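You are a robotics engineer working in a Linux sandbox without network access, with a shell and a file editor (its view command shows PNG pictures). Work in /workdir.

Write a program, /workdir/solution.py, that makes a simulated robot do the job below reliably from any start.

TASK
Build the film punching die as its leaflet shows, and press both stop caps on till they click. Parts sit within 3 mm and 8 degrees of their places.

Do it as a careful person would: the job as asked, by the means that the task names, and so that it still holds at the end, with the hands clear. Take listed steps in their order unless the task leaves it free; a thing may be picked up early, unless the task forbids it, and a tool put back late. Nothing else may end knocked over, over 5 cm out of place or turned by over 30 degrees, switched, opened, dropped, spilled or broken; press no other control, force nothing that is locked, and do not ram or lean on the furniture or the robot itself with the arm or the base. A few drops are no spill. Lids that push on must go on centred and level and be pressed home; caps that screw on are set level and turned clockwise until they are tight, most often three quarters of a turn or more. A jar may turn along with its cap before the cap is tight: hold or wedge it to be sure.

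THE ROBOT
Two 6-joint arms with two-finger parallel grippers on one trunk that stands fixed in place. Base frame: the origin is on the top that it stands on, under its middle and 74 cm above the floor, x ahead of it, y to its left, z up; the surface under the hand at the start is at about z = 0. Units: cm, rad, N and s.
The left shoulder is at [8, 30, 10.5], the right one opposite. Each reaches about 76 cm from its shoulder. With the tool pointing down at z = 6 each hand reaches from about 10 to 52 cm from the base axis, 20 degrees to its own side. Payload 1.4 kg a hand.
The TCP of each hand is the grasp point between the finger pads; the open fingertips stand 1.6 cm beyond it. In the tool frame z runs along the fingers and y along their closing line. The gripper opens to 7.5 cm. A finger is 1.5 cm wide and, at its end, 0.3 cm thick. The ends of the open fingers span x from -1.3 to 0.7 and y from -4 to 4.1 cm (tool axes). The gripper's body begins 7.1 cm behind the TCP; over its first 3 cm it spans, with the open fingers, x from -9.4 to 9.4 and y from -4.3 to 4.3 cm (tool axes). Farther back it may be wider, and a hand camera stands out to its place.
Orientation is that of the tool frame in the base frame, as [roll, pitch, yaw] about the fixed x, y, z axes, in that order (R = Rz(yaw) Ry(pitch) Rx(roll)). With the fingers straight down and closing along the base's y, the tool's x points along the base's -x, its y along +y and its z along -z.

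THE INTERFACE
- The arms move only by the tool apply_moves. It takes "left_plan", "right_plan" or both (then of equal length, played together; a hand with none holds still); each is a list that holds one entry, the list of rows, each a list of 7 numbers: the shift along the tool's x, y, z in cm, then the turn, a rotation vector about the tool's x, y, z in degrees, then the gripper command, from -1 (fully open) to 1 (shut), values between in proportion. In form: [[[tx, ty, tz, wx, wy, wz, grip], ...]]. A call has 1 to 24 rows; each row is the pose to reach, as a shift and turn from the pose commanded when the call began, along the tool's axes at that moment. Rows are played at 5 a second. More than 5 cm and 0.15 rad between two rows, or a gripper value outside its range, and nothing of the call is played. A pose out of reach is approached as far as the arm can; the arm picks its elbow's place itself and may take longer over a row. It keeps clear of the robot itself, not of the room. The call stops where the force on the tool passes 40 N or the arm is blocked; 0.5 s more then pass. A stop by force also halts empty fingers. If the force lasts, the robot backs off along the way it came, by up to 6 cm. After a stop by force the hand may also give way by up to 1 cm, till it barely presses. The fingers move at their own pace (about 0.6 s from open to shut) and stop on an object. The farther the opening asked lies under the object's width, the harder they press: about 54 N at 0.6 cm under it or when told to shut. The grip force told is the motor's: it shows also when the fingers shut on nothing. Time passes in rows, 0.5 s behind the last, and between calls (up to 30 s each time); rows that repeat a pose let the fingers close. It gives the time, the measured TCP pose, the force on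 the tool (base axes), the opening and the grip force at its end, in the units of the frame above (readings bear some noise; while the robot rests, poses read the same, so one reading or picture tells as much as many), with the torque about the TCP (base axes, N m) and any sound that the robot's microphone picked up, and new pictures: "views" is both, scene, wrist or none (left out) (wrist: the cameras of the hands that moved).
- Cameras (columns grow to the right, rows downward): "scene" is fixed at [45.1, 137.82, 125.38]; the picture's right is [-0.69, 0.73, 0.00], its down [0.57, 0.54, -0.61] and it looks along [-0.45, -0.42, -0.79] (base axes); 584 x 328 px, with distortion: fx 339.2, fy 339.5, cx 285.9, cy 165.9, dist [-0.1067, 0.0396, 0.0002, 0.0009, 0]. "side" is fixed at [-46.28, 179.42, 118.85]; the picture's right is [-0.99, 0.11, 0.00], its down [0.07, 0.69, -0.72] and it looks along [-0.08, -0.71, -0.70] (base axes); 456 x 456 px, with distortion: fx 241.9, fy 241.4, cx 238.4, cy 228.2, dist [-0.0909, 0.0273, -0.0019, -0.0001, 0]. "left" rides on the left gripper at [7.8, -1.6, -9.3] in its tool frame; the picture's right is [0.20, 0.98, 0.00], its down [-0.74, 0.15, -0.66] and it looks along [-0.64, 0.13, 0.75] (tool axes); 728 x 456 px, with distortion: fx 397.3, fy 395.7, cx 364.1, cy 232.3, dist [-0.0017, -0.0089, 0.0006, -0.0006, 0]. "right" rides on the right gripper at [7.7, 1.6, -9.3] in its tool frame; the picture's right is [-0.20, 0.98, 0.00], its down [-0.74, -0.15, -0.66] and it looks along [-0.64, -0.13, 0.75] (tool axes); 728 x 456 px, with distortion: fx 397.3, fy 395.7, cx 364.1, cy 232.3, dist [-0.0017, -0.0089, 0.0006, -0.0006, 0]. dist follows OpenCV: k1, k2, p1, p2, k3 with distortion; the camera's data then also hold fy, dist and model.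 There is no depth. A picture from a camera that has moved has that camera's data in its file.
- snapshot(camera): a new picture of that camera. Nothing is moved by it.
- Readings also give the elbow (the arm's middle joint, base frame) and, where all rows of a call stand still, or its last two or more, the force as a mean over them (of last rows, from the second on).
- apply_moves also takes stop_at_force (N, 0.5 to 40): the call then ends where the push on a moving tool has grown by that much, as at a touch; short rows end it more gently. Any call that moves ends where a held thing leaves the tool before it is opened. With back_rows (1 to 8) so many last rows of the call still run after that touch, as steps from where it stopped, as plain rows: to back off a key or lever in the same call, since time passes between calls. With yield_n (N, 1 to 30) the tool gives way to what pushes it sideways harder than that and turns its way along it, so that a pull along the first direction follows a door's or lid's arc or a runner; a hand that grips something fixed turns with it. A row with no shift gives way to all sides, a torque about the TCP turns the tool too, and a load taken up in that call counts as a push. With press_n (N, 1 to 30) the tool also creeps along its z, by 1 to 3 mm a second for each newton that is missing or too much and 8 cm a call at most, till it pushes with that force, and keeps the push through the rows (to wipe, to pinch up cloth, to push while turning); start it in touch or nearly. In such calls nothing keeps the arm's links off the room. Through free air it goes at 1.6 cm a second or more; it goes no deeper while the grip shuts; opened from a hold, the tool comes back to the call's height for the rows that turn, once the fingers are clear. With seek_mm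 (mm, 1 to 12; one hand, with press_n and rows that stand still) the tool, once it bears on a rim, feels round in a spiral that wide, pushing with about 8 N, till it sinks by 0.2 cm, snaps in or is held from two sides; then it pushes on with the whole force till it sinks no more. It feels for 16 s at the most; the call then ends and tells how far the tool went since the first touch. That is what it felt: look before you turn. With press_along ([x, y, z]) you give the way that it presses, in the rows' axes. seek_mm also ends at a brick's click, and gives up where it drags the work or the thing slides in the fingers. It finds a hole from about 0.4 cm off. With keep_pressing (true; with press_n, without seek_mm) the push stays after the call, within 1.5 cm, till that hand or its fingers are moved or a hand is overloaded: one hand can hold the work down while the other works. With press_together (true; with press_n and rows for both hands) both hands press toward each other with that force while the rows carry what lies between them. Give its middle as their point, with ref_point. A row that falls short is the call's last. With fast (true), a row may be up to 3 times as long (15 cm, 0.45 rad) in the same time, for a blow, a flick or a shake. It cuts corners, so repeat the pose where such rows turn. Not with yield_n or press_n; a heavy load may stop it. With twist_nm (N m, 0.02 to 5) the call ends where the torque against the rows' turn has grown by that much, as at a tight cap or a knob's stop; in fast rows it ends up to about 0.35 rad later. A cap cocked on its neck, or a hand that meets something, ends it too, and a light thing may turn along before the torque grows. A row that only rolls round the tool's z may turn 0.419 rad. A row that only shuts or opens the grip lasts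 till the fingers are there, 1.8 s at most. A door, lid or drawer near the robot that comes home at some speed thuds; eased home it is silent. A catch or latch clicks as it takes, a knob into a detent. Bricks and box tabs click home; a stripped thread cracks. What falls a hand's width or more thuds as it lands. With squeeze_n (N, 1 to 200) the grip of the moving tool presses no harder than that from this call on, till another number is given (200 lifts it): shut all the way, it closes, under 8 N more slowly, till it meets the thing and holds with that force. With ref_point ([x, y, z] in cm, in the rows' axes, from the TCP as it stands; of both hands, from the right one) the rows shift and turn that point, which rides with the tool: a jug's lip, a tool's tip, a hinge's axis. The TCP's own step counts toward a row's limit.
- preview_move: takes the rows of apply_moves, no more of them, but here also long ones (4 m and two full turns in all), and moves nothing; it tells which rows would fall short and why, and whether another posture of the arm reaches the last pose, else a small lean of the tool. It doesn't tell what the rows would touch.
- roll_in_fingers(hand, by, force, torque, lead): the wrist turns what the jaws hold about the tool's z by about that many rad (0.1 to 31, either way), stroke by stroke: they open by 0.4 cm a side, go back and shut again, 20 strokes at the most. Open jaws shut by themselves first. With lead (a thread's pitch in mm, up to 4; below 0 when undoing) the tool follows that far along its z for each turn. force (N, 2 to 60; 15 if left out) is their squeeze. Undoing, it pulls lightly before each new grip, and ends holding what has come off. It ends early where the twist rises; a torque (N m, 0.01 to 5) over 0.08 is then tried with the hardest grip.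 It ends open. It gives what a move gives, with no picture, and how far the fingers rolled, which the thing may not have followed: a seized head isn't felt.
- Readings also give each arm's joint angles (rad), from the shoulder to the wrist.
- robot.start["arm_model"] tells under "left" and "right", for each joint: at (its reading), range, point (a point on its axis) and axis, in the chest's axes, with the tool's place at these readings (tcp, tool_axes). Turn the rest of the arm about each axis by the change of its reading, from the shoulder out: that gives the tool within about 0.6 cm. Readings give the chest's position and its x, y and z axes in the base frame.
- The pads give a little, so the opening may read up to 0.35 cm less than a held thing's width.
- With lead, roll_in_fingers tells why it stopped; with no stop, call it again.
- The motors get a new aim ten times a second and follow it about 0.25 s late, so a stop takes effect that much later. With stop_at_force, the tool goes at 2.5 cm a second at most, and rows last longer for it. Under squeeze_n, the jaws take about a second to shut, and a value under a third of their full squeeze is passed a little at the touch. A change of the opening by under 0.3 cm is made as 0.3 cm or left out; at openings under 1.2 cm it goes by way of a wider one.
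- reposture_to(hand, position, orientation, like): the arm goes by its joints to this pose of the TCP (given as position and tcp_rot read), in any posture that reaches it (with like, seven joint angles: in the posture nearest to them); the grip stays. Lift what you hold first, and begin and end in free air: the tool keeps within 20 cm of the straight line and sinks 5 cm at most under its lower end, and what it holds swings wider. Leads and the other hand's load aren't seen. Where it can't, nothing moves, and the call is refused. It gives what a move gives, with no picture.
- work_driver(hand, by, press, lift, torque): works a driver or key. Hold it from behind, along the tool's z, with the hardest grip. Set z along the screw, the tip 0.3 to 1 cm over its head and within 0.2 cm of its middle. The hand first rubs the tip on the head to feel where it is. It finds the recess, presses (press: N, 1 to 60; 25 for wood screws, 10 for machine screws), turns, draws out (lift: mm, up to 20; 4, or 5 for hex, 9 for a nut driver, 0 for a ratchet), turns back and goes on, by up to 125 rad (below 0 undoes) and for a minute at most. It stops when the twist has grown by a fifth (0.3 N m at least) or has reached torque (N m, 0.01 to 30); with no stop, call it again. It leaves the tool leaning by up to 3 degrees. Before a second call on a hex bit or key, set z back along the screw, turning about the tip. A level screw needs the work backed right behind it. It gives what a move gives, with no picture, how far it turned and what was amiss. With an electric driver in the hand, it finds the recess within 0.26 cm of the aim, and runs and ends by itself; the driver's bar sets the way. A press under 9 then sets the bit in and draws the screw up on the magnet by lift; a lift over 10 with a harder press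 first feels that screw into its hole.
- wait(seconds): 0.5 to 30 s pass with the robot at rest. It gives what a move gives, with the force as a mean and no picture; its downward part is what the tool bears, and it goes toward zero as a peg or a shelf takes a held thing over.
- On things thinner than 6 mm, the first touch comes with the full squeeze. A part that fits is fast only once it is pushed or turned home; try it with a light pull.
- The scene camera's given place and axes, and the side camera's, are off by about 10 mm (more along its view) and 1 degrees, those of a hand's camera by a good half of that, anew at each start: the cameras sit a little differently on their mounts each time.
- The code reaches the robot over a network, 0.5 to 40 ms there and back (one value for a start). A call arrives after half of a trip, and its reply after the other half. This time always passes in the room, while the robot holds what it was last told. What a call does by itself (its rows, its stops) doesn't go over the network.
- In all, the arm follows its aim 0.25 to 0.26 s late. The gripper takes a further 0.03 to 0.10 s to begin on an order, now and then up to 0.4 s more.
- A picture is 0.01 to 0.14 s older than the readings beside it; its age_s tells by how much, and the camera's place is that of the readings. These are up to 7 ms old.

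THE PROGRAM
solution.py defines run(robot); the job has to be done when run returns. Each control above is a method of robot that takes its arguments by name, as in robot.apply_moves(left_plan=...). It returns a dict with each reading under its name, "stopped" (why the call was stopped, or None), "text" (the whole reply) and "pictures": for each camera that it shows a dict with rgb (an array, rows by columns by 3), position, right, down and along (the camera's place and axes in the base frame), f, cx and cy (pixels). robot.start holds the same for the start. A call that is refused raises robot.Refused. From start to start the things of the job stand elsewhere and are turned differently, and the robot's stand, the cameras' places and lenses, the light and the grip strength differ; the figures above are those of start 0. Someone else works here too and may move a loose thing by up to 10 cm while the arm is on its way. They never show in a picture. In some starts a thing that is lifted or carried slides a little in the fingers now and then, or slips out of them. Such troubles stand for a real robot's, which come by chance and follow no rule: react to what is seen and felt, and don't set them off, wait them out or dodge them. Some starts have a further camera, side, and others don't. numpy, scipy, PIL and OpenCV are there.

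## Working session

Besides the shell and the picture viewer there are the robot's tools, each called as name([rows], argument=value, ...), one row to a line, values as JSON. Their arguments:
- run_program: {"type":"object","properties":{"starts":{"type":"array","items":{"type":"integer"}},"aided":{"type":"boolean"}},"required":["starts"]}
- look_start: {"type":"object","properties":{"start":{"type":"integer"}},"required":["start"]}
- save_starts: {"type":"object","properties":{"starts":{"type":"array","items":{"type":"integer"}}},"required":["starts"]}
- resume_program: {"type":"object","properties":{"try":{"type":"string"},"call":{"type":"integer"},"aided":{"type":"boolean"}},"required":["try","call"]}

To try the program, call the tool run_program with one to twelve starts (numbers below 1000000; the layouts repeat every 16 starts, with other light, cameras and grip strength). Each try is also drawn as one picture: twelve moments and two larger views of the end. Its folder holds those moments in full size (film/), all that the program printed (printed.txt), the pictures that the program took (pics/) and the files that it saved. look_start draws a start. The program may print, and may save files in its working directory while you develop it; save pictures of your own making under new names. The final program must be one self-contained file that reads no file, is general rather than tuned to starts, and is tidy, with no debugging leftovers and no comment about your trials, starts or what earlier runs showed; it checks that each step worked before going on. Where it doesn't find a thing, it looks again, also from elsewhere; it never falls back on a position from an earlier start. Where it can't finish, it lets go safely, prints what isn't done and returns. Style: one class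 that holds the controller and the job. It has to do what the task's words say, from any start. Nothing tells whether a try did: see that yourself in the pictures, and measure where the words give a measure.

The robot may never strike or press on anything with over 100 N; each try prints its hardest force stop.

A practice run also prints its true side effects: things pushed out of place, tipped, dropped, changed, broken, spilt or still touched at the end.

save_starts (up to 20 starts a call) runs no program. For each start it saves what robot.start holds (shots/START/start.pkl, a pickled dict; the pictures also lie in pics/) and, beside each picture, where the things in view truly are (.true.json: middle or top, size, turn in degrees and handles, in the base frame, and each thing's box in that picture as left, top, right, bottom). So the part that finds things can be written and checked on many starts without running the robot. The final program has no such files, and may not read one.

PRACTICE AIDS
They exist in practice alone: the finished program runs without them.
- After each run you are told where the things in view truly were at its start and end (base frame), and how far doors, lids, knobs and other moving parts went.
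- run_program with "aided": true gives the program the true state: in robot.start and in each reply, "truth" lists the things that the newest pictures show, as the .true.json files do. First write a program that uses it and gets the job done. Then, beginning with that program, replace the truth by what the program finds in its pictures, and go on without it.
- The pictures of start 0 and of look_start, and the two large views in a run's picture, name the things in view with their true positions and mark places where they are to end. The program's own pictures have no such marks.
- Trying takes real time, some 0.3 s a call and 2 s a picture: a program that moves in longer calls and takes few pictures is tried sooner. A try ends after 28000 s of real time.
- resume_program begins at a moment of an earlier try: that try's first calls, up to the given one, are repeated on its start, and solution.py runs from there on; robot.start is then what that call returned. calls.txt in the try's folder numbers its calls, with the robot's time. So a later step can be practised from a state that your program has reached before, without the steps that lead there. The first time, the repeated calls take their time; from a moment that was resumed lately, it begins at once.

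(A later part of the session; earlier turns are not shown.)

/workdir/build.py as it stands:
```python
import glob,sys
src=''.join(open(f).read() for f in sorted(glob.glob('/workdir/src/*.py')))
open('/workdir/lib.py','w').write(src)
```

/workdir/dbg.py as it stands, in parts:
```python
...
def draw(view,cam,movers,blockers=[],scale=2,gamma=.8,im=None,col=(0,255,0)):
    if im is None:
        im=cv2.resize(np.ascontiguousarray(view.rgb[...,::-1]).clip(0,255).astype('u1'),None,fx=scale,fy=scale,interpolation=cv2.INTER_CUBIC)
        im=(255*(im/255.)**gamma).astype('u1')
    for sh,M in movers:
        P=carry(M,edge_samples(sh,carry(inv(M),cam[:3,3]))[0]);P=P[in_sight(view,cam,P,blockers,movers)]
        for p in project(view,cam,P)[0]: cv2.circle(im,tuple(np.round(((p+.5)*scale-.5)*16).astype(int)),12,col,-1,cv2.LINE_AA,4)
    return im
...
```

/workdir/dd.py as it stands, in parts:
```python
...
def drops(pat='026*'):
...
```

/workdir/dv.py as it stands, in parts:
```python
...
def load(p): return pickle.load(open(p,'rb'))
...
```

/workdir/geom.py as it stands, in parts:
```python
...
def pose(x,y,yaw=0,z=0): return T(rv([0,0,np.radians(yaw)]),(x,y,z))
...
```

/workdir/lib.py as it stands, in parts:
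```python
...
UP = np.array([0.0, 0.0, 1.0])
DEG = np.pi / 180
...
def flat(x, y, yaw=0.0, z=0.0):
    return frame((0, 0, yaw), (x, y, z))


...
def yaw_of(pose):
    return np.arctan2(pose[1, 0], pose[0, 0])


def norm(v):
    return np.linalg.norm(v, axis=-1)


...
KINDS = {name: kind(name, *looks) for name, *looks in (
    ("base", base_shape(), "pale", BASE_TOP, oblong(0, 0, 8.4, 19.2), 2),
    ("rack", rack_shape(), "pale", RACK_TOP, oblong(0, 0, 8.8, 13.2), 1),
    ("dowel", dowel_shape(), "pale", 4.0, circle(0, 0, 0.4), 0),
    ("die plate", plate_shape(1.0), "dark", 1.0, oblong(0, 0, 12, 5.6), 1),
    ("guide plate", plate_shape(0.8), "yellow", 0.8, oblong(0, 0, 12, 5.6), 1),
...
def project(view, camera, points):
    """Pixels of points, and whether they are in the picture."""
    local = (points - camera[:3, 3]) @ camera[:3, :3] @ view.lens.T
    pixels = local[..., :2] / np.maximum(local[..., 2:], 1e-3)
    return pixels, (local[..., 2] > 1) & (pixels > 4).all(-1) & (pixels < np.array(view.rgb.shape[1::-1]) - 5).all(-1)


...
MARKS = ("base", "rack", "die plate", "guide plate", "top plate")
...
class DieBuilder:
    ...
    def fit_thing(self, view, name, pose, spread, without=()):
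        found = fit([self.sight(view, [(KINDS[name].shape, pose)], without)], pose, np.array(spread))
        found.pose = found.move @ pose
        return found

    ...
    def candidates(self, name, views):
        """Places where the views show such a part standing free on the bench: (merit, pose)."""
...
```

```bash
cd /workdir && cat dbg.py stub.py e2.py dd.py t10.py t11.py
```

```text
"""dev hooks: logging, overlays, checkpoints"""
import sys,os,pickle,time; sys.path.insert(0,'/workdir')
from lib import *
import lib
from rec import *
np.set_printoptions(precision=2,suppress=True,linewidth=200)
LOG=[None];ROB=[None];T0=time.time()
def log(*a):
    if LOG[0] is None: LOG[0]=open('log.txt','w')
    print('[%d]'%ROB[0].n,*a,file=LOG[0],flush=True)
class Abort(BaseException): pass
NSET=[0,4]
def draw(view,cam,movers,blockers=[],scale=2,gamma=.8,im=None,col=(0,255,0)):
    if im is None:
        im=cv2.resize(np.ascontiguousarray(view.rgb[...,::-1]).clip(0,255).astype('u1'),None,fx=scale,fy=scale,interpolation=cv2.INTER_CUBIC)
        im=(255*(im/255.)**gamma).astype('u1')
    for sh,M in movers:
        P=carry(M,edge_samples(sh,carry(inv(M),cam[:3,3]))[0]);P=P[in_sight(view,cam,P,blockers,movers)]
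        for p in project(view,cam,P)[0]: cv2.circle(im,tuple(np.round(((p+.5)*scale-.5)*16).astype(int)),12,col,-1,cv2.LINE_AA,4)
    return im
def tw(x): return '(%.2f %.2f %.2f|%.1f %.1f %.1f)'%(*x[:3],*(x[3:]/DEG))
SHOW=[False];OV={}
_fit=lib.fit
def fit(sights,origin,spread,seed=0):
    f=_fit(sights,origin,spread,seed)
    if SHOW[0] and len(sights)==1:
        v,cam,mv,bl=sights[0];name=[k for k,K in KINDS.items() if K.shape is mv[0][0]]
        log('   fit',*name,tw(f.x),'%.2f/%d'%(f.share,f.count))
        n=ROB[0].n;im=OV.get(n);OV.clear();OV[n]=draw(v,cam,[(s,f.move@M) for s,M in mv],bl,im=im,col=(0,255,0) if im is None else (0,0,255))
        os.makedirs('ov',exist_ok=True);cv2.imwrite('ov/%04d.jpg'%n,OV[n],[1,92])
    return f
lib.fit=fit
def quiet(name):
    g=getattr(DieBuilder,name)
    def w(s,*a,**k):
        o=SHOW[0];SHOW[0]=False
        try: return g(s,*a,**k)
        finally: SHOW[0]=o
    setattr(DieBuilder,name,w)
for n in('survey','find_parts','measure_marks','candidates'): quiet(n)
_read=DieBuilder.read
SKIP=('left_','right_','chest','time_s','left joints','right joints','stops so far')
def read(s,r):
    _read(s,r)
    for l in r.get('text','').split('\n'):
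        if l and not l.startswith(SKIP) and ROB[0] is not None: log('   >>',l.split('; the commanded')[0].replace('the force on the tool changed by as much as was asked','force'))
DieBuilder.read=read
def checkpoint(B,name):
    r=B.robot;B.robot=None;rep=B.reply;B.reply=None;pickle.dump((ROB[0].n,B),open(f'ck_{name}.pkl','wb'));B.robot=r;B.reply=rep;log('CHECKPOINT',name)
def begin(robot,ck=None):
    robot=ROB[0]=Recorder(robot);SHOW[0]=True
    if ck is None: return DieBuilder(robot)
    robot.n,B=pickle.load(open(ck,'rb'));B.robot=robot
    for t in B.things: t.kind=KINDS[t.name]
    return B
TN={'dowel':'steel dowel','die plate':'black die plate','guide plate':'brass guide plate','spring':'yellow die spring','top plate':'red top plate','cap':'black stop cap'}
TRUTH=[None]
_look=DieBuilder.look
def look(s,arm):
    v=_look(s,arm);v.truth=TRUTH[0]=ROB[0].last.get('truth') if hasattr(ROB[0],'last') else None;return v
DieBuilder.look=look
def true_of(name,near=None):
    c=[t for t in TRUTH[0] or [] if t['name']==TN.get(name,name)]
    if not c: return None
    return min(c,key=lambda t:norm(np.array(t['centre'][:2])-near[:2])) if near is not None else c[0]
def ts(name,near):
    t=true_of(name,near)
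    return '' if t is None else 'TRUE %s yaw %s tilt %s'%(t['centre'],t.get('yaw'),t.get('tilt'))
def wrap(name,before=None,after=None):
    g=getattr(DieBuilder,name,None)
    if g is None: return
    def w(s,*a,**k):
        if before: before(s,*a,**k)
        try: r=g(s,*a,**k)
        except Setback as e:
            if not hasattr(e,'told'):
                e.told=1;log('SETBACK',e);NSET[0]+=1
                if NSET[0]>=NSET[1]: raise Abort()
            raise
        if after: after(s,r,*a,**k)
        return r
    setattr(DieBuilder,name,w)
def _inst(s,name,seat,rise):
    k=[i for i,st in enumerate(STEPS) if st[1] is seat][0];checkpoint(s,k);log('STEP',k,name,'t=%.0f real %.0f'%(ROB[0].time,time.time()-T0))
wrap('install',_inst)
def _plan(s,p,th,*a):
    if p is None: return log('PLAN none')
    g=GRASPS[th.name].poses[p.grasp]
    log('PLAN',th.name,th.pose[:2,3],p.arm.hand,'cost %.1f'%p.cost,'pitch %.2f'%np.arcsin(g[2,0]),'grasp',p.grasp,p.regrasp,'STAGE %s'%p.place.spot[:2,3] if p.place.spot is not None else '')
wrap('plan',None,_plan)
def _hold(s,arm): return tw(twist(arm.hold@GRASPS[arm.held.name].poses[arm.grasp]))
wrap('pick',None,lambda s,r,th,p:log('PICKED width %.2f'%p.arm.width,'hold',_hold(s,p.arm)))
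wrap('press',lambda s,arm,tool,f:None,lambda s,r,arm,tool,f:log('  press',f,'dz %.2f'%(s.tool(arm)[2,3]-tool[2,3]),'F',arm.force))
wrap('offset',None,lambda s,r,v,goal,*a:log('  offset',r,'hold',_hold(s,s.arms[v.hand]),ts(s.arms[v.hand].held.name,(v.tool@s.arms[v.hand].hold)[:3,3])))
wrap('enter',None,lambda s,r,*a:log('ENTERED'))
wrap('height_over_seat',None,lambda s,r,arm,th:log('HEIGHT',th.name,r if r is None else round(r,2),ts(th.name,th.pose[:3,3])))
wrap('search',lambda s,*a:log('SEARCH',*a))
wrap('put_aside',lambda s,*a:log('PUT ASIDE'))
wrap('set_down',lambda s,*a:log('SET DOWN'))
wrap('tamp',lambda s,*a:log('TAMP'));wrap('seat');wrap('come_down');wrap('go_up')
wrap('find_parts',None,lambda s,r,v:log('THINGS',[(t.name,t.state,t.pose[:2,3].round(1).tolist()) for t in s.things]))

def go(robot,ck=None,first=0,most=4):
    NSET[1]=most;B=begin(robot,ck)
    if ck:
        B.take_stock=lambda:None;lib.STEPS=STEPS[first:]
    try: B.build()
    except Abort: print('aborted')
    log('END t=%.0f real %.0f'%(ROB[0].time,time.time()-T0))
CASES=[]
def true_pose(B,name,near):
    """true pose of a part in the program's frame (upright parts: place only), by way of the base"""
    off=OFF[int(os.getcwd().split('start')[-1].split('_')[0])%16];real=flat(27.5,40.5+off)
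    t=true_of(name,carry(real@inv(B.base.pose),near))
    return None if t is None else (carry(B.base.pose@inv(real),t['centre']),t)
OFF=[0,-30,-10,-30,-40,0,-20,-40,-40,-40,-10,-30,-10,-30,-40,-30]
def case(kind,B,v,**k):
    CASES.append(dict(kind=kind,n=ROB[0].n,hand=v.hand,mount=B.arms[v.hand].mount,tool=v.tool,opening=v.opening,joints=v.joints,**k))
def _c_off(s,r,v,goal,*a):
    A=s.arms[v.hand];case('hold',s,v,name=A.held.name,first=A.first,hold=A.hold,grasp=GRASPS[A.held.name].poses[A.grasp],true=true_pose(s,A.held.name,(v.tool@A.hold)[:3,3]),off=r)
wrap('offset',None,_c_off)
def _c_see(s,v):
    A=s.arms[v.hand]
    if getattr(A,'first_of',None) is not A.width or not hasattr(A,'first'): A.first,A.first_of=A.taken,A.width
wrap('see_hold',_c_see)
LASTV=[None]
wrap('look',None,lambda s,v,arm:LASTV.__setitem__(0,v))
def _c_h(s,r,arm,th):
    case('seated',s,LASTV[0],name=th.name,pose=th.pose,true=true_pose(s,th.name,th.pose[:3,3]),things=[(t.name,t.pose) for t in s.things if t is not th and t.state not in('lost','held')],r=r)
wrap('height_over_seat',None,_c_h)
_go=go
def go(*a,**k):
    try: _go(*a,**k)
    finally: pickle.dump(CASES,open('cases.pkl','wb'))
import sys; sys.path.insert(0,'/workdir')
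from dbg import *
def run(robot):
    go(robot,most=4)
"""drop small parts in mid swing, then picture them"""
from dbg import *
def run(robot):
    B=begin(robot);SHOW[0]=False;B.take_stock();rnd=np.random.default_rng(int(os.getcwd().split('start')[-1]))
    OFFS=OFF[int(os.getcwd().split('start')[-1])%16];real=flat(27.5,40.5+OFFS)
    for name,seat,rise in STEPS:
        if name in MARKS: continue
        c=[t for t in B.named(name,'loose')]
        if not c: continue
        th=c[0];up=B.go_up
        try:
            p=B.best_pair(th,[(r,r) for r in (B.rate_pick(a,th,th.pose) for a in B.arms.values())])
            if not p: continue
            B.go_up=lambda *a:None;B.pick(th,p);B.go_up=up;A=p.arm
            travel,over,_,_=B.way_down(A,B.tool(A),0)
            to=joints_for(A,flat(27,B.base.pose[1,3],0,17)@DOWN)[0];to=np.r_[np.clip(to[0],-1.2,1.05),travel[1:]]
            a=B.swing(A,A.aim,over,.4);b=B.swing(A,over,travel,.7)+B.swing(A,travel,to)
            B.play(A,a);b=b[:24];rows=B.rows(A,A.aim,b);k=rnd.integers(1,max(2,int(len(b)*.7)))
            for r in rows[0][k:]: r[6]=grip_for(A.width+1.5)
            A.held=None;th.state='lost';B.read(B.robot.apply_moves(**{A.hand+'_plan':rows},views='none'));A.aim=A.joints;A.is_down=False;A.grip=1.
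            print('dropped',name,'at',true_tool(A,b[min(k+1,len(b)-1)])[:3,3],B.reply['stopped'])
        except Setback as e:
            print(e);B.go_up=up
            for A in B.arms.values(): B.go_up(A,3)
    views=[]
    for A in B.arms.values(): views+=B.sweep(A,list(A.stations),False)
    seen=[]
    small={TN.get(n,n):n for n in('dowel','cap','spring','pilot punch','square punch','window punch')}
    for v in views:
        for t in v.truth:
            if t['name'] in small and not any(s['name']==t['name'] and norm(np.subtract(s['centre'],t['centre']))<.5 for s in seen): seen.append(t)
    close=[]
    for t in seen:
        p=carry(B.base.pose@inv(real),t['centre']);print(t['name'],t['centre'],t['yaw'],t['tilt'],t['foot_top_z'])
        if p[2]>2.3 or B.over_clutter(p*(1,1,0))<0: continue
        th=Bag(name='pilot punch',kind=KINDS['pilot punch'],pose=flat(*p[:2]),on=None)
        rs=[B.rate(a,th,flat(*p[:2],0,2.85),1.,.7,p) for a in B.arms.values()]
        for r in rs: r.costs+=2*rnd.random(len(r.costs))
        pl=B.best_pair(th,[(r,r) for r in rs])
        if not pl: continue
        try:
            A=pl.arm;A.grip=grip_for(3.5);B.come_down(A,pl.pick.tools[pl.grasp],0);v=B.learn(A);close.append((t,v));B.go_up(A)
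        except Setback as e: print(e);B.go_up(A,3)
    for v in views+[c[1] for c in close]: B.settle_view(v);v.rgb=v.rgb.astype('f2')
    B.views,B.close,B.seen=views,close,seen;checkpoint(B,'drop')
from dv import *
import pickle
DieBuilder.w=DieBuilder.go_up
SM={'steel dowel':'dowel','black stop cap':'cap','yellow die spring':'spring'}
def drops(pat='026*'):
    for d in sorted(glob.glob('/workdir/runs/'+pat)):
        n,B=pickle.load(open(d+'/ck_drop.pkl','rb'))
        if not B.seen: continue
        B.__dict__.pop('go_up',None)
        for t in B.things: t.kind=KINDS[t.name]
        for v in B.views+[c[1] for c in B.close]:
            v.rgb=v.rgb.astype('f4');v.riders=[(hand_shape(v.opening),np.eye(4))]
        B.start=int(d.split('start')[-1]);B.toB=B.base.pose@inv(flat(27.5,40.5+OFF[B.start%16]))
        for t in B.seen:
            t['part']=p=SM.get(t['name'],t['name']);t['at']=carry(B.toB,t['centre'])
            t['kind']=p if t['tilt']<20 else 'upturned '+p if t['tilt']>160 else ('edgewise ' if p=='window punch' and t['centre'][2]>1.4 else 'lying ')+p
        yield B
from dd import *
parts=('dowel','cap','spring','pilot punch','square punch','window punch')
out={}
for B in drops(sys.argv[1]):
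    t0=time.time();offers=[]
    for name,k in KINDS.items():
        if k.part in parts and name!='dowel': offers+=[(name,*o) for o in B.candidates(name,B.views)]
    out[B.start]=(B.seen,offers);print(B.start,time.time()-t0,flush=True)
pickle.dump(out,open('offers%s.pkl'%sys.argv[2],'wb'))
from dd import *
O={**load('offers0.pkl'),**load('offers1.pkl')}
ab=lambda n:''.join(w[:2] for w in n.replace(' punch','').split())
for s,(seen,offers) in sorted(O.items()):
    used=set()
    for t in seen:
        near=sorted([i for i,o in enumerate(offers) if norm(o[2][:2,3]-t['at'][:2])<1.8],key=lambda i:-offers[i][1]);used|=set(near)
        own=[i for i in near if KINDS[offers[i][0]].part==t['part']];oth=[i for i in near if i not in own]
        f=lambda i:'%s %.2f(%.2f,%.2f)%d'%(ab(offers[i][0]),offers[i][1],offers[i][3],offers[i][4],yaw_of(offers[i][2])/DEG)
        print(s,'%-6s %4d z%.1f'%(ab(t['kind']),t['yaw'],t['centre'][2]),'OK ' if own and offers[own[0]][0]==t['kind'] else 'BAD','e%.1f'%norm(offers[own[0]][2][:2,3]-t['at'][:2]) if own else '',' '.join(map(f,own[:3])),'|',' '.join(map(f,oth[:1])))
    print('   false:',' '.join('%s %.2f@%d,%d'%(ab(o[0]),o[1],*o[2][:2,3]) for i,o in sorted(enumerate(offers),key=lambda a:-a[1][1]) if i not in used and o[1]>1.1)[:200])
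```

```bash
cd /workdir && python3 build.py && cat > t12.py <<'EOF'
from dd import *
ab=lambda n:''.join(w[:2] for w in n.replace(' punch','').split())
for B in drops(sys.argv[1]):
    for t,v in B.close:
        t=[s for s in B.seen if s['centre']==t['centre']][0]
        B.things=[x for x in B.things if x.state=='lost' or x.name in MARKS or norm(x.pose[:2,3]-t['at'][:2])>1.5]
        t0=time.time()
        offers=[(n,*o) for n,k in KINDS.items() if k.part==t['part'] for o in B.candidates(n,[v]) if norm(o[1][:2,3]-t['at'][:2])<2]
        offers.sort(key=lambda o:-o[4])
        f=lambda o:'%s %.2f(%.2f,%.2f)%d'%(ab(o[0]),o[1],o[3],o[4],yaw_of(o[2])/DEG)
        print(B.start,'%-6s %4d'%(ab(t['kind']),t['yaw']),'OK ' if offers and offers[0][0]==t['kind'] else 'BAD',' '.join(map(f,offers[:3])),flush=True)
EOF
ls runs | grep 026; (python3 t12.py '026*[02468]' > o0.txt 2>&1 &  python3 t12.py '026*[13579]' > o1.txt 2>&1; wait); cat o0.txt o1.txt
```

```text
026_start1
026_start14
026_start3
026_start5
026_start6
026_start9
6 edwi    112 OK  edwi 1.41(1.11,0.85)-67 lywi 1.16(1.04,0.64)-67 edwi 1.13(1.11,0.58)111
6 lysq   -127 OK  lysq 1.55(1.28,0.91)-127 sq 1.36(1.48,0.62)53 lysq 1.11(1.28,0.47)52
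6 lypi    -27 BAD uppi 1.09(1.22,0.48)0 pi 1.00(1.22,0.39)0
6 lydo     86 OK  lydo 1.38(1.37,0.70)174 do 0.86(1.05,0.33)0
6 lysp   -141 OK  lysp 1.53(1.59,0.73)128 sp 1.04(1.19,0.45)0
6 lydo    -91 OK  lydo 1.40(1.36,0.72)178 do 1.05(1.26,0.42)0
6 lysp   -103 OK  lysp 1.48(1.62,0.67)166 sp 1.00(1.24,0.38)0 sp 0.95(1.26,0.32)0
6 ca       68 OK  ca 1.46(1.21,0.85)0 upca 1.30(1.20,0.70)0 lyca 1.38(1.56,0.60)167
6 upca    -64 OK  upca 1.59(1.32,0.94)0 ca 1.37(1.27,0.74)0 lyca 1.37(1.37,0.68)-93
1 edwi     58 OK  edwi 1.48(1.23,0.87)-120 wi 1.28(1.24,0.66)60 lywi 1.21(1.13,0.64)-121
1 upsq     10 OK  upsq 1.13(1.01,0.62)8 sq 1.05(1.01,0.55)9
1 lydo     60 OK  lydo 1.22(1.09,0.67)149
1 lysp    140 OK  lysp 1.47(1.51,0.72)51 sp 1.19(1.22,0.58)0 sp 1.05(1.21,0.44)0
1 lydo   -122 OK  lydo 1.52(1.38,0.83)149 do 1.05(1.18,0.46)0
1 lysp    105 OK  lysp 1.59(1.75,0.71)16 sp 1.07(1.22,0.46)0
1 lyca    100 OK  lyca 1.32(1.52,0.56)-75 lyca 1.31(1.52,0.55)105 upca 1.08(1.19,0.48)0
1 ca     -162 OK  ca 1.46(1.32,0.80)0 upca 1.37(1.30,0.72)0 lyca 1.27(1.49,0.53)-77
1 pi     -145 OK  pi 1.40(1.17,0.81)0 uppi 0.89(1.17,0.30)0
3 edwi     64 OK  edwi 1.39(1.12,0.83)-115 lywi 1.12(1.03,0.60)-115 wi 1.12(1.14,0.55)64
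3 lypi     -2 BAD 
3 lydo    -69 OK  lydo 1.44(1.40,0.74)21 do 1.09(1.13,0.52)0
3 lysp    126 OK  lysp 1.48(1.73,0.62)36 sp 0.97(1.20,0.37)0
3 lydo   -139 BAD 
3 lysp    -79 OK  lysp 1.38(1.50,0.63)12 sp 1.10(1.20,0.50)0 sp 1.09(1.25,0.47)0
3 upca    -77 OK  upca 1.18(1.14,0.61)0 lyca 1.19(1.44,0.47)48 ca 1.06(1.18,0.47)0
3 lysq    147 OK  lysq 1.29(0.92,0.83)56 sq 1.33(1.39,0.63)57 lysq 1.00(0.92,0.54)-120
3 lyca    172 OK  lyca 1.39(1.75,0.51)-5 ca 1.19(1.37,0.50)0 lyca 1.36(1.75,0.49)-179
5 upwi   -166 OK  upwi 1.02(0.96,0.54)104 edwi 1.01(0.96,0.53)13 edwi 1.00(0.96,0.52)-166
5 lysq    112 OK  lysq 1.58(1.45,0.85)110 sq 1.37(1.39,0.67)21 upsq 1.19(1.39,0.50)20
5 lydo    136 OK  lydo 1.37(1.48,0.63)46 do 0.90(1.15,0.32)0
5 lysp     60 OK  lysp 1.45(1.40,0.75)150 sp 1.11(1.17,0.52)0
5 lydo    134 OK  lydo 1.56(1.37,0.87)43
5 lysp     76 OK  lysp 1.64(1.73,0.78)165 sp 1.03(1.17,0.45)0
5 lyca    -80 OK  lyca 1.61(1.63,0.79)-176 lyca 1.31(1.63,0.49)4 ca 0.93(1.12,0.37)0
5 ca      -97 BAD upca 1.37(1.28,0.72)0 ca 1.12(1.11,0.57)0 lyca 1.26(1.47,0.53)-116
5 pi       78 BAD 
9 edwi     -3 OK  edwi 1.62(1.44,0.90)-3 wi 1.33(1.53,0.57)-2 upwi 1.24(1.48,0.50)87
9 sp     -163 OK  sp 1.28(1.27,0.65)0 lysp 1.33(1.59,0.53)123
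9 lydo    -54 BAD 
9 lysp     25 OK  lysp 1.48(1.49,0.73)113 sp 1.17(1.30,0.52)0 sp 0.91(1.19,0.31)0
9 ca      -96 OK  ca 1.53(1.43,0.81)0 upca 1.42(1.46,0.69)0 lyca 1.38(1.63,0.57)102
9 lyca    -64 OK  lyca 1.59(1.61,0.79)-155 lyca 1.42(1.61,0.62)24 ca 0.97(1.13,0.40)0
9 lysq    -68 OK  lysq 1.59(1.44,0.87)20 sq 1.44(1.45,0.72)20 lysq 1.28(1.44,0.56)-157
9 lypi   -169 OK  lypi 1.32(0.91,0.87)98 pi 1.03(1.15,0.46)0 lypi 0.91(0.91,0.46)-80
9 lydo     38 OK  lydo 1.56(1.44,0.84)126 do 1.06(1.19,0.47)0
```

```bash
cd /workdir && cat > t13.py <<'EOF'
from dd import *
ab=lambda n:''.join(w[:2] for w in n.replace(' punch','').split())
O={**load('offers0.pkl'),**load('offers1.pkl')}
for B in drops(sys.argv[1]):
    for t,v in B.close:
        t=[s for s in B.seen if s['centre']==t['centre']][0]
        B.things=[x for x in B.things if x.state=='lost' or x.name in MARKS or norm(x.pose[:2,3]-t['at'][:2])>1.5]
        own=sorted([o for o in O[B.start][1] if KINDS[o[0]].part==t['part'] and norm(o[2][:2,3]-t['at'][:2])<1.8],key=lambda o:-o[1])
        P=own[0][2] if own else flat(*t['at'][:2]+.3)
        t0=time.time();res=[]
        for n,k in KINDS.items():
            if k.part!=t['part']: continue
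            fits=[B.fit_thing(v,n,P@flat(0,0,yaw),(.5,.5,.1,.003,.003,.25 if k.turns else 1e-3)) for yaw in (np.arange(0,2*np.pi/k.turns,np.pi/6) if k.turns else [0]*3)]
            f=max(fits,key=lambda f:f.share)
            g=max([g for g in fits if abs(yaw_of(inv(g.pose)@f.pose))>2],key=lambda f:f.share,default=None) if k.turns==1 else None
            res.append((n,f.share,f.count,yaw_of(f.pose)/DEG,g.share if g else 0))
        res.sort(key=lambda o:-o[1])
        print(B.start,'%-6s %4d'%(ab(t['kind']),t['yaw']),'far',ab(own[0][0]) if own else '-','OK ' if res[0][0]==t['kind'] else 'BAD',' '.join('%s %.2f/%d %d(%.2f)'%(ab(o[0]),*o[1:]) for o in res[:2]),'%.0fs'%(time.time()-t0),flush=True)
EOF
(python3 t13.py '026*[02468]' > o0.txt 2>&1 &  python3 t13.py '026*[13579]' > o1.txt 2>&1; wait); cat o0.txt o1.txt
```

```text
6 edwi    112 far edwi OK  edwi 0.85/164 -67(0.41) lywi 0.64/180 -67(0.48) 1s
6 lysq   -127 far lysq OK  lysq 0.91/123 -127(0.48) sq 0.62/68 -37(0.00) 0s
6 lypi    -27 far lypi OK  lypi 0.73/110 62(0.40) uppi 0.26/99 64(0.00) 0s
6 lydo     86 far lydo OK  lydo 0.70/78 175(0.00) do 0.29/78 175(0.00) 0s
6 lysp   -141 far lysp OK  lysp 0.71/70 128(0.00) sp 0.37/84 128(0.00) 0s
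6 lydo    -91 far lydo OK  lydo 0.68/70 177(0.00) do 0.27/77 177(0.00) 0s
6 lysp   -103 far lysp OK  lysp 0.56/85 166(0.00) sp 0.32/85 165(0.00) 0s
6 ca       68 far ca OK  ca 0.85/67 0(0.00) upca 0.69/82 0(0.00) 0s
6 upca    -64 far ca OK  upca 0.94/87 0(0.00) ca 0.73/62 0(0.00) 0s
1 edwi     58 far edwi OK  edwi 0.86/140 -120(0.44) lywi 0.66/152 -120(0.59) 1s
1 upsq     10 far sq OK  upsq 0.91/96 11(0.00) lysq 0.50/120 100(0.38) 0s
1 lydo     60 far - OK  lydo 0.70/20 139(0.00) do 0.29/65 0(0.00) 0s
1 lysp    140 far lysp OK  lysp 0.70/70 51(0.00) sp 0.56/84 51(0.00) 0s
1 lydo   -122 far lydo OK  lydo 0.83/78 149(0.00) do 0.41/77 148(0.00) 0s
1 lysp    105 far lysp OK  lysp 0.71/73 14(0.00) sp 0.43/85 18(0.00) 0s
1 lyca    100 far lyca OK  lyca 0.81/90 -168(0.58) ca 0.51/67 11(0.00) 0s
1 ca     -162 far ca OK  ca 0.80/67 0(0.00) upca 0.71/83 0(0.00) 0s
1 pi     -145 far pi OK  pi 0.81/72 0(0.00) lypi 0.53/109 51(0.29) 0s
3 edwi     64 far edwi OK  edwi 0.84/142 -115(0.32) lywi 0.59/152 -115(0.39) 1s
3 lypi     -2 far - OK  lypi 0.76/66 0(0.56) uppi 0.44/98 0(0.00) 0s
3 lydo    -69 far lydo OK  lydo 0.77/68 21(0.00) do 0.52/77 21(0.00) 0s
3 lysp    126 far lysp OK  lysp 0.59/73 36(0.00) sp 0.25/84 36(0.00) 0s
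3 lydo   -139 far - BAD do 0.23/54 0(0.00) lydo 0.00/0 0(0.00) 0s
3 lysp    -79 far lysp OK  lysp 0.76/70 -167(0.00) sp 0.37/84 12(0.00) 0s
3 upca    -77 far upca OK  upca 0.90/82 0(0.00) ca 0.66/66 0(0.00) 0s
3 lysq    147 far lysq OK  lysq 0.84/123 56(0.45) upsq 0.53/96 57(0.00) 0s
3 lyca    172 far lyca OK  lyca 0.75/90 86(0.60) ca 0.47/67 88(0.00) 0s
5 upwi   -166 far upwi OK  upwi 0.94/175 -76(0.00) wi 0.69/126 102(0.00) 1s
5 lysq    112 far lysq OK  lysq 0.88/109 110(0.47) upsq 0.53/96 109(0.00) 0s
5 lydo    136 far lydo OK  lydo 0.54/70 38(0.00) do 0.08/77 46(0.00) 0s
5 lysp     60 far lysp OK  lysp 0.76/85 150(0.00) sp 0.30/85 150(0.00) 0s
5 lydo    134 far lydo OK  lydo 0.86/70 43(0.00) do 0.37/77 41(0.00) 0s
5 lysp     76 far lysp OK  lysp 0.75/76 165(0.00) sp 0.42/85 165(0.00) 0s
5 lyca    -80 far lyca OK  lyca 0.78/61 -176(0.50) ca 0.34/67 -83(0.00) 0s
5 ca      -97 far ca OK  ca 0.93/67 0(0.00) upca 0.72/83 0(0.00) 0s
5 pi       78 far pi OK  pi 0.87/71 0(0.00) lypi 0.54/107 90(0.46) 0s
9 edwi     -3 far edwi OK  edwi 0.90/164 -3(0.37) lywi 0.66/180 -3(0.45) 1s
9 sp     -163 far sp OK  sp 0.92/85 0(0.00) lysp 0.47/80 38(0.00) 0s
9 lydo    -54 far - BAD do 0.54/52 0(0.00) lydo 0.00/0 0(0.00) 0s
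9 lysp     25 far lysp OK  lysp 0.73/85 113(0.00) sp 0.42/85 113(0.00) 0s
9 ca      -96 far ca OK  ca 0.81/67 0(0.00) upca 0.69/82 0(0.00) 0s
9 lyca    -64 far lyca OK  lyca 0.78/64 -154(0.59) ca 0.47/66 28(0.00) 0s
9 lysq    -68 far lysq OK  lysq 0.87/123 20(0.57) sq 0.68/68 21(0.00) 0s
9 lypi   -169 far - OK  lypi 0.87/114 98(0.58) pi 0.39/69 0(0.00) 0s
9 lydo     38 far lydo OK  lydo 0.62/70 126(0.00) do 0.43/77 125(0.00) 0s
```

```bash
cd /workdir && cat > t14.py <<'EOF'
from dd import *
import dbg
O={**load('offers0.pkl'),**load('offers1.pkl')}
tiles=[]
for B in drops('026*'):
    for t,v in B.close:
        t=[s for s in B.seen if s['centre']==t['centre']][0]
        if t['kind'] not in('lying spring','lying dowel') or t['centre'][2]>1.5: continue
        own=sorted([o for o in O[B.start][1] if o[0]==t['kind'] and norm(o[2][:2,3]-t['at'][:2])<1.8],key=lambda o:-o[1])
        if not own: continue
        B.things=[x for x in B.things if x.state=='lost' or x.name in MARKS or norm(x.pose[:2,3]-t['at'][:2])>1.5]
        f=B.fit_thing(v,t['kind'],own[0][2],(.5,.5,.1,.003,.003,.25))
        im=dbg.draw(v,v.camera,[(KINDS[t['kind']].shape,f.pose)],scale=2)
        c=project(v,v.camera,f.pose[None,:3,3]+.5*UP)[0][0]*2
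        tile=cv2.getRectSubPix(im,(260,260),tuple(map(float,c)));cv2.putText(tile,'%.2f'%f.share,(3,15),0,.5,(255,255,255));tiles.append(tile)
tiles=tiles[:15]
cv2.imwrite('v/a.png',np.vstack([np.hstack(tiles[i:i+5]) for i in range(0,15,5)]))
EOF
python3 t14.py
```

```text
(no output)
```

View /workdir/v/a.png

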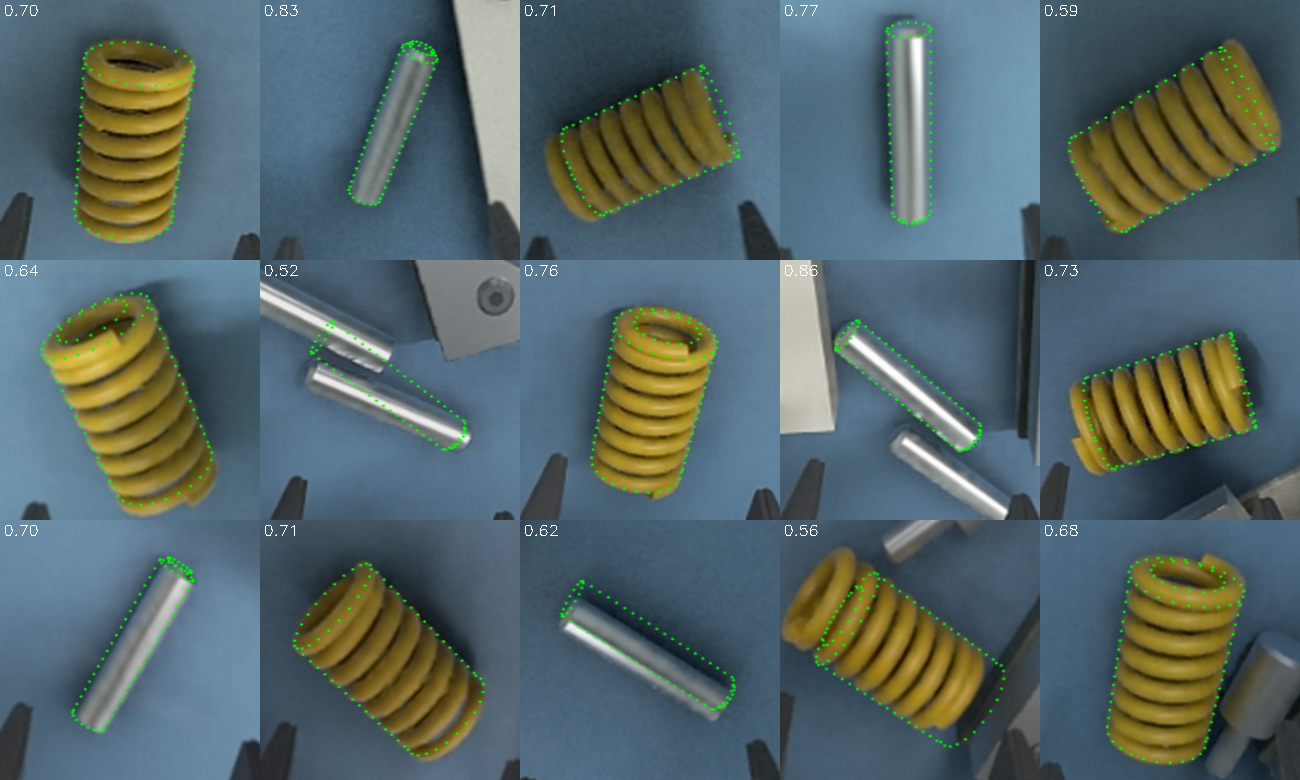

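```bash
cd /workdir && grep -il "slip" runs/*/printed.txt runs/*/log.txt 2>/dev/null; for r in 022_start20 022_start29; do grep -B6 -A2 -m1 "SETBACK.*slip" runs/$r/log.txt | cut -c1-200; done; cat runs/024_start20/printed.txt; cat rec.py | head -40; ls runs/024_start20 | head; for r in runs/023*; do grep HEIGHT $r/log.txt | awk '{for(i=3;i<=NF;i++) if($i ~ /^-?[0-9.]+$|None/){printf "%s ", $i; break}}'; echo; done
```

```text
runs/021_start11/printed.txt
runs/022_start20/printed.txt
runs/022_start29/printed.txt
runs/024_start20/printed.txt
runs/021_start11/log.txt
runs/022_start20/log.txt
runs/022_start29/log.txt
[137]    fit die plate (0.05 0.02 0.04|-0.0 0.1 -0.1) 0.92/173
[141]    fit die plate (0.01 0.05 -0.02|0.0 0.0 0.0) 0.97/173
[142] PICKED width 5.59 hold (0.06 0.05 0.02|-0.0 -0.0 0.0)
[142] SET DOWN
[143]    >> heard: thud
[143]    >> stopped in row 15 (left hand): the held thing left the tool
[143] SETBACK the die plate slipped out of the fingers
[145] SEARCH die plate 0
[155] THINGS [('die plate', 'lost', [29.4, 28.7]), ('base', 'fixed', [27.2, 0.8]), ('guide plate', 'loose', [9.8, 5.5]), ('top plate', 'loose', [37.7, 0.5]), ('rack', 'fixed', [26.7, -19.8]), ('dowel'
[361]   press 9 dz 0.03 F [-0.6 -0.5  0.9]
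[366]    fit die plate (-0.03 0.01 0.02|0.2 0.1 -0.0) 0.91/146
[370]    fit die plate (0.00 0.05 -0.00|0.0 -0.0 0.1) 0.93/146
[371] PICKED width 5.58 hold (0.05 0.04 0.08|-0.0 0.2 0.1)
[372]    >> heard: thud
[372]    >> stopped in row 6 (left hand): the held thing left the tool
[372] SETBACK the die plate slipped out of the fingers
[374] SEARCH die plate 0
[383] THINGS [('base', 'fixed', [27.9, 10.8]), ('die plate', 'lost', [35.9, 36.9]), ('rack', 'fixed', [27.3, -9.7]), ('top plate', 'loose', [42.3, -11.0]), ('guide plate', 'loose', [20.3, 32.1]), ('do
Trying again: the dowel slipped out of the fingers.
The dowel is nowhere to be seen.
Not done: dowel, die plate, guide plate, pilot punch, square punch, window punch, spring, spring, top plate, cap, cap
"""recorder and replayer of robot calls"""
import pickle,time,numpy as np
class Recorder:
    def __init__(s,robot,path='calls.pkl'):
        s._r=robot;s.start=robot.start;s.Refused=robot.Refused;s.f=open(path,'wb');pickle.dump(robot.start,s.f);s.n=0;s.last={};s.time=0
    def __getattr__(s,name):
        def call(**k):
            try: r=getattr(s._r,name)(**k)
            except s.Refused as e: r=e
            s.n+=1;pickle.dump((name,k,r if isinstance(r,dict) else str(r)),s.f);s.f.flush()
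            if not isinstance(r,dict): raise r
            s.last=r;s.time=r.get('time_s',s.time)
            return r
        return call
class End(BaseException): pass
def calls(d):
    f=open(d+'/calls.pkl','rb');yield pickle.load(f)
    while True:
        try: yield pickle.load(f)
        except EOFError: return
class Replay:
    class Refused(Exception): pass
    def __init__(s,d,strict=False): s.it=calls(d);s.start=next(s.it);s.n=0;s.strict=strict
    def __getattr__(s,name):
        def call(**k):
            while True:
                c=next(s.it,None);s.n+=1
                if c is None: raise End('end of record')
                if c[0]==name: break
                if c[0]=='preview_move': continue
                raise End(f'call {s.n}: {name} asked, {c[0]} recorded')
            if isinstance(c[2],str): raise s.Refused(c[2])
            return c[2]
        return call
calls.txt
film
film.png
pics
printed.txt
solution.py
-0.0 0.0 -0.0 -0.0 0.06 -0.34 0.09 -0.1 0.12 -0.04 0.07 0.13 
0.02 -0.04 -0.0 0.03 0.03 0.08 0.05 -0.03 0.07 -0.02 0.11 0.09 
-0.03 0.09 0.01 0.03 0.08 -0.02 -0.01 -0.03 0.1 0.0 -0.02 -0.06 
-0.1 -0.05 0.03 0.03 0.06 -0.05 0.01 -0.04 0.08 0.01 -0.01 0.12 
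0.08 -0.09 -0.03 -0.02 0.13 -0.13 -0.01 0.07 0.02 0.02 0.02 0.02 
0.07 -0.15 -0.0 0.01 0.06 -0.03 0.02 0.08 0.01 0.04 0.1 0.14 
-0.04 0.05 0.04 0.03 0.07 0.01 -0.03 0.14 0.11 0.0 -0.02 0.06 
-0.04 0.1 -0.02 -0.01 0.06 0.02 0.02 0.17 0.04 0.03 0.03 0.1 
0.09 -0.01 -0.0 0.01 0.02 0.0 0.03 0.12 0.02 -0.01 -0.0 0.02 
0.02 0.01 0.03 0.02 0.03 0.02 -0.05 0.07 0.14 0.0 0.06 0.08 
```

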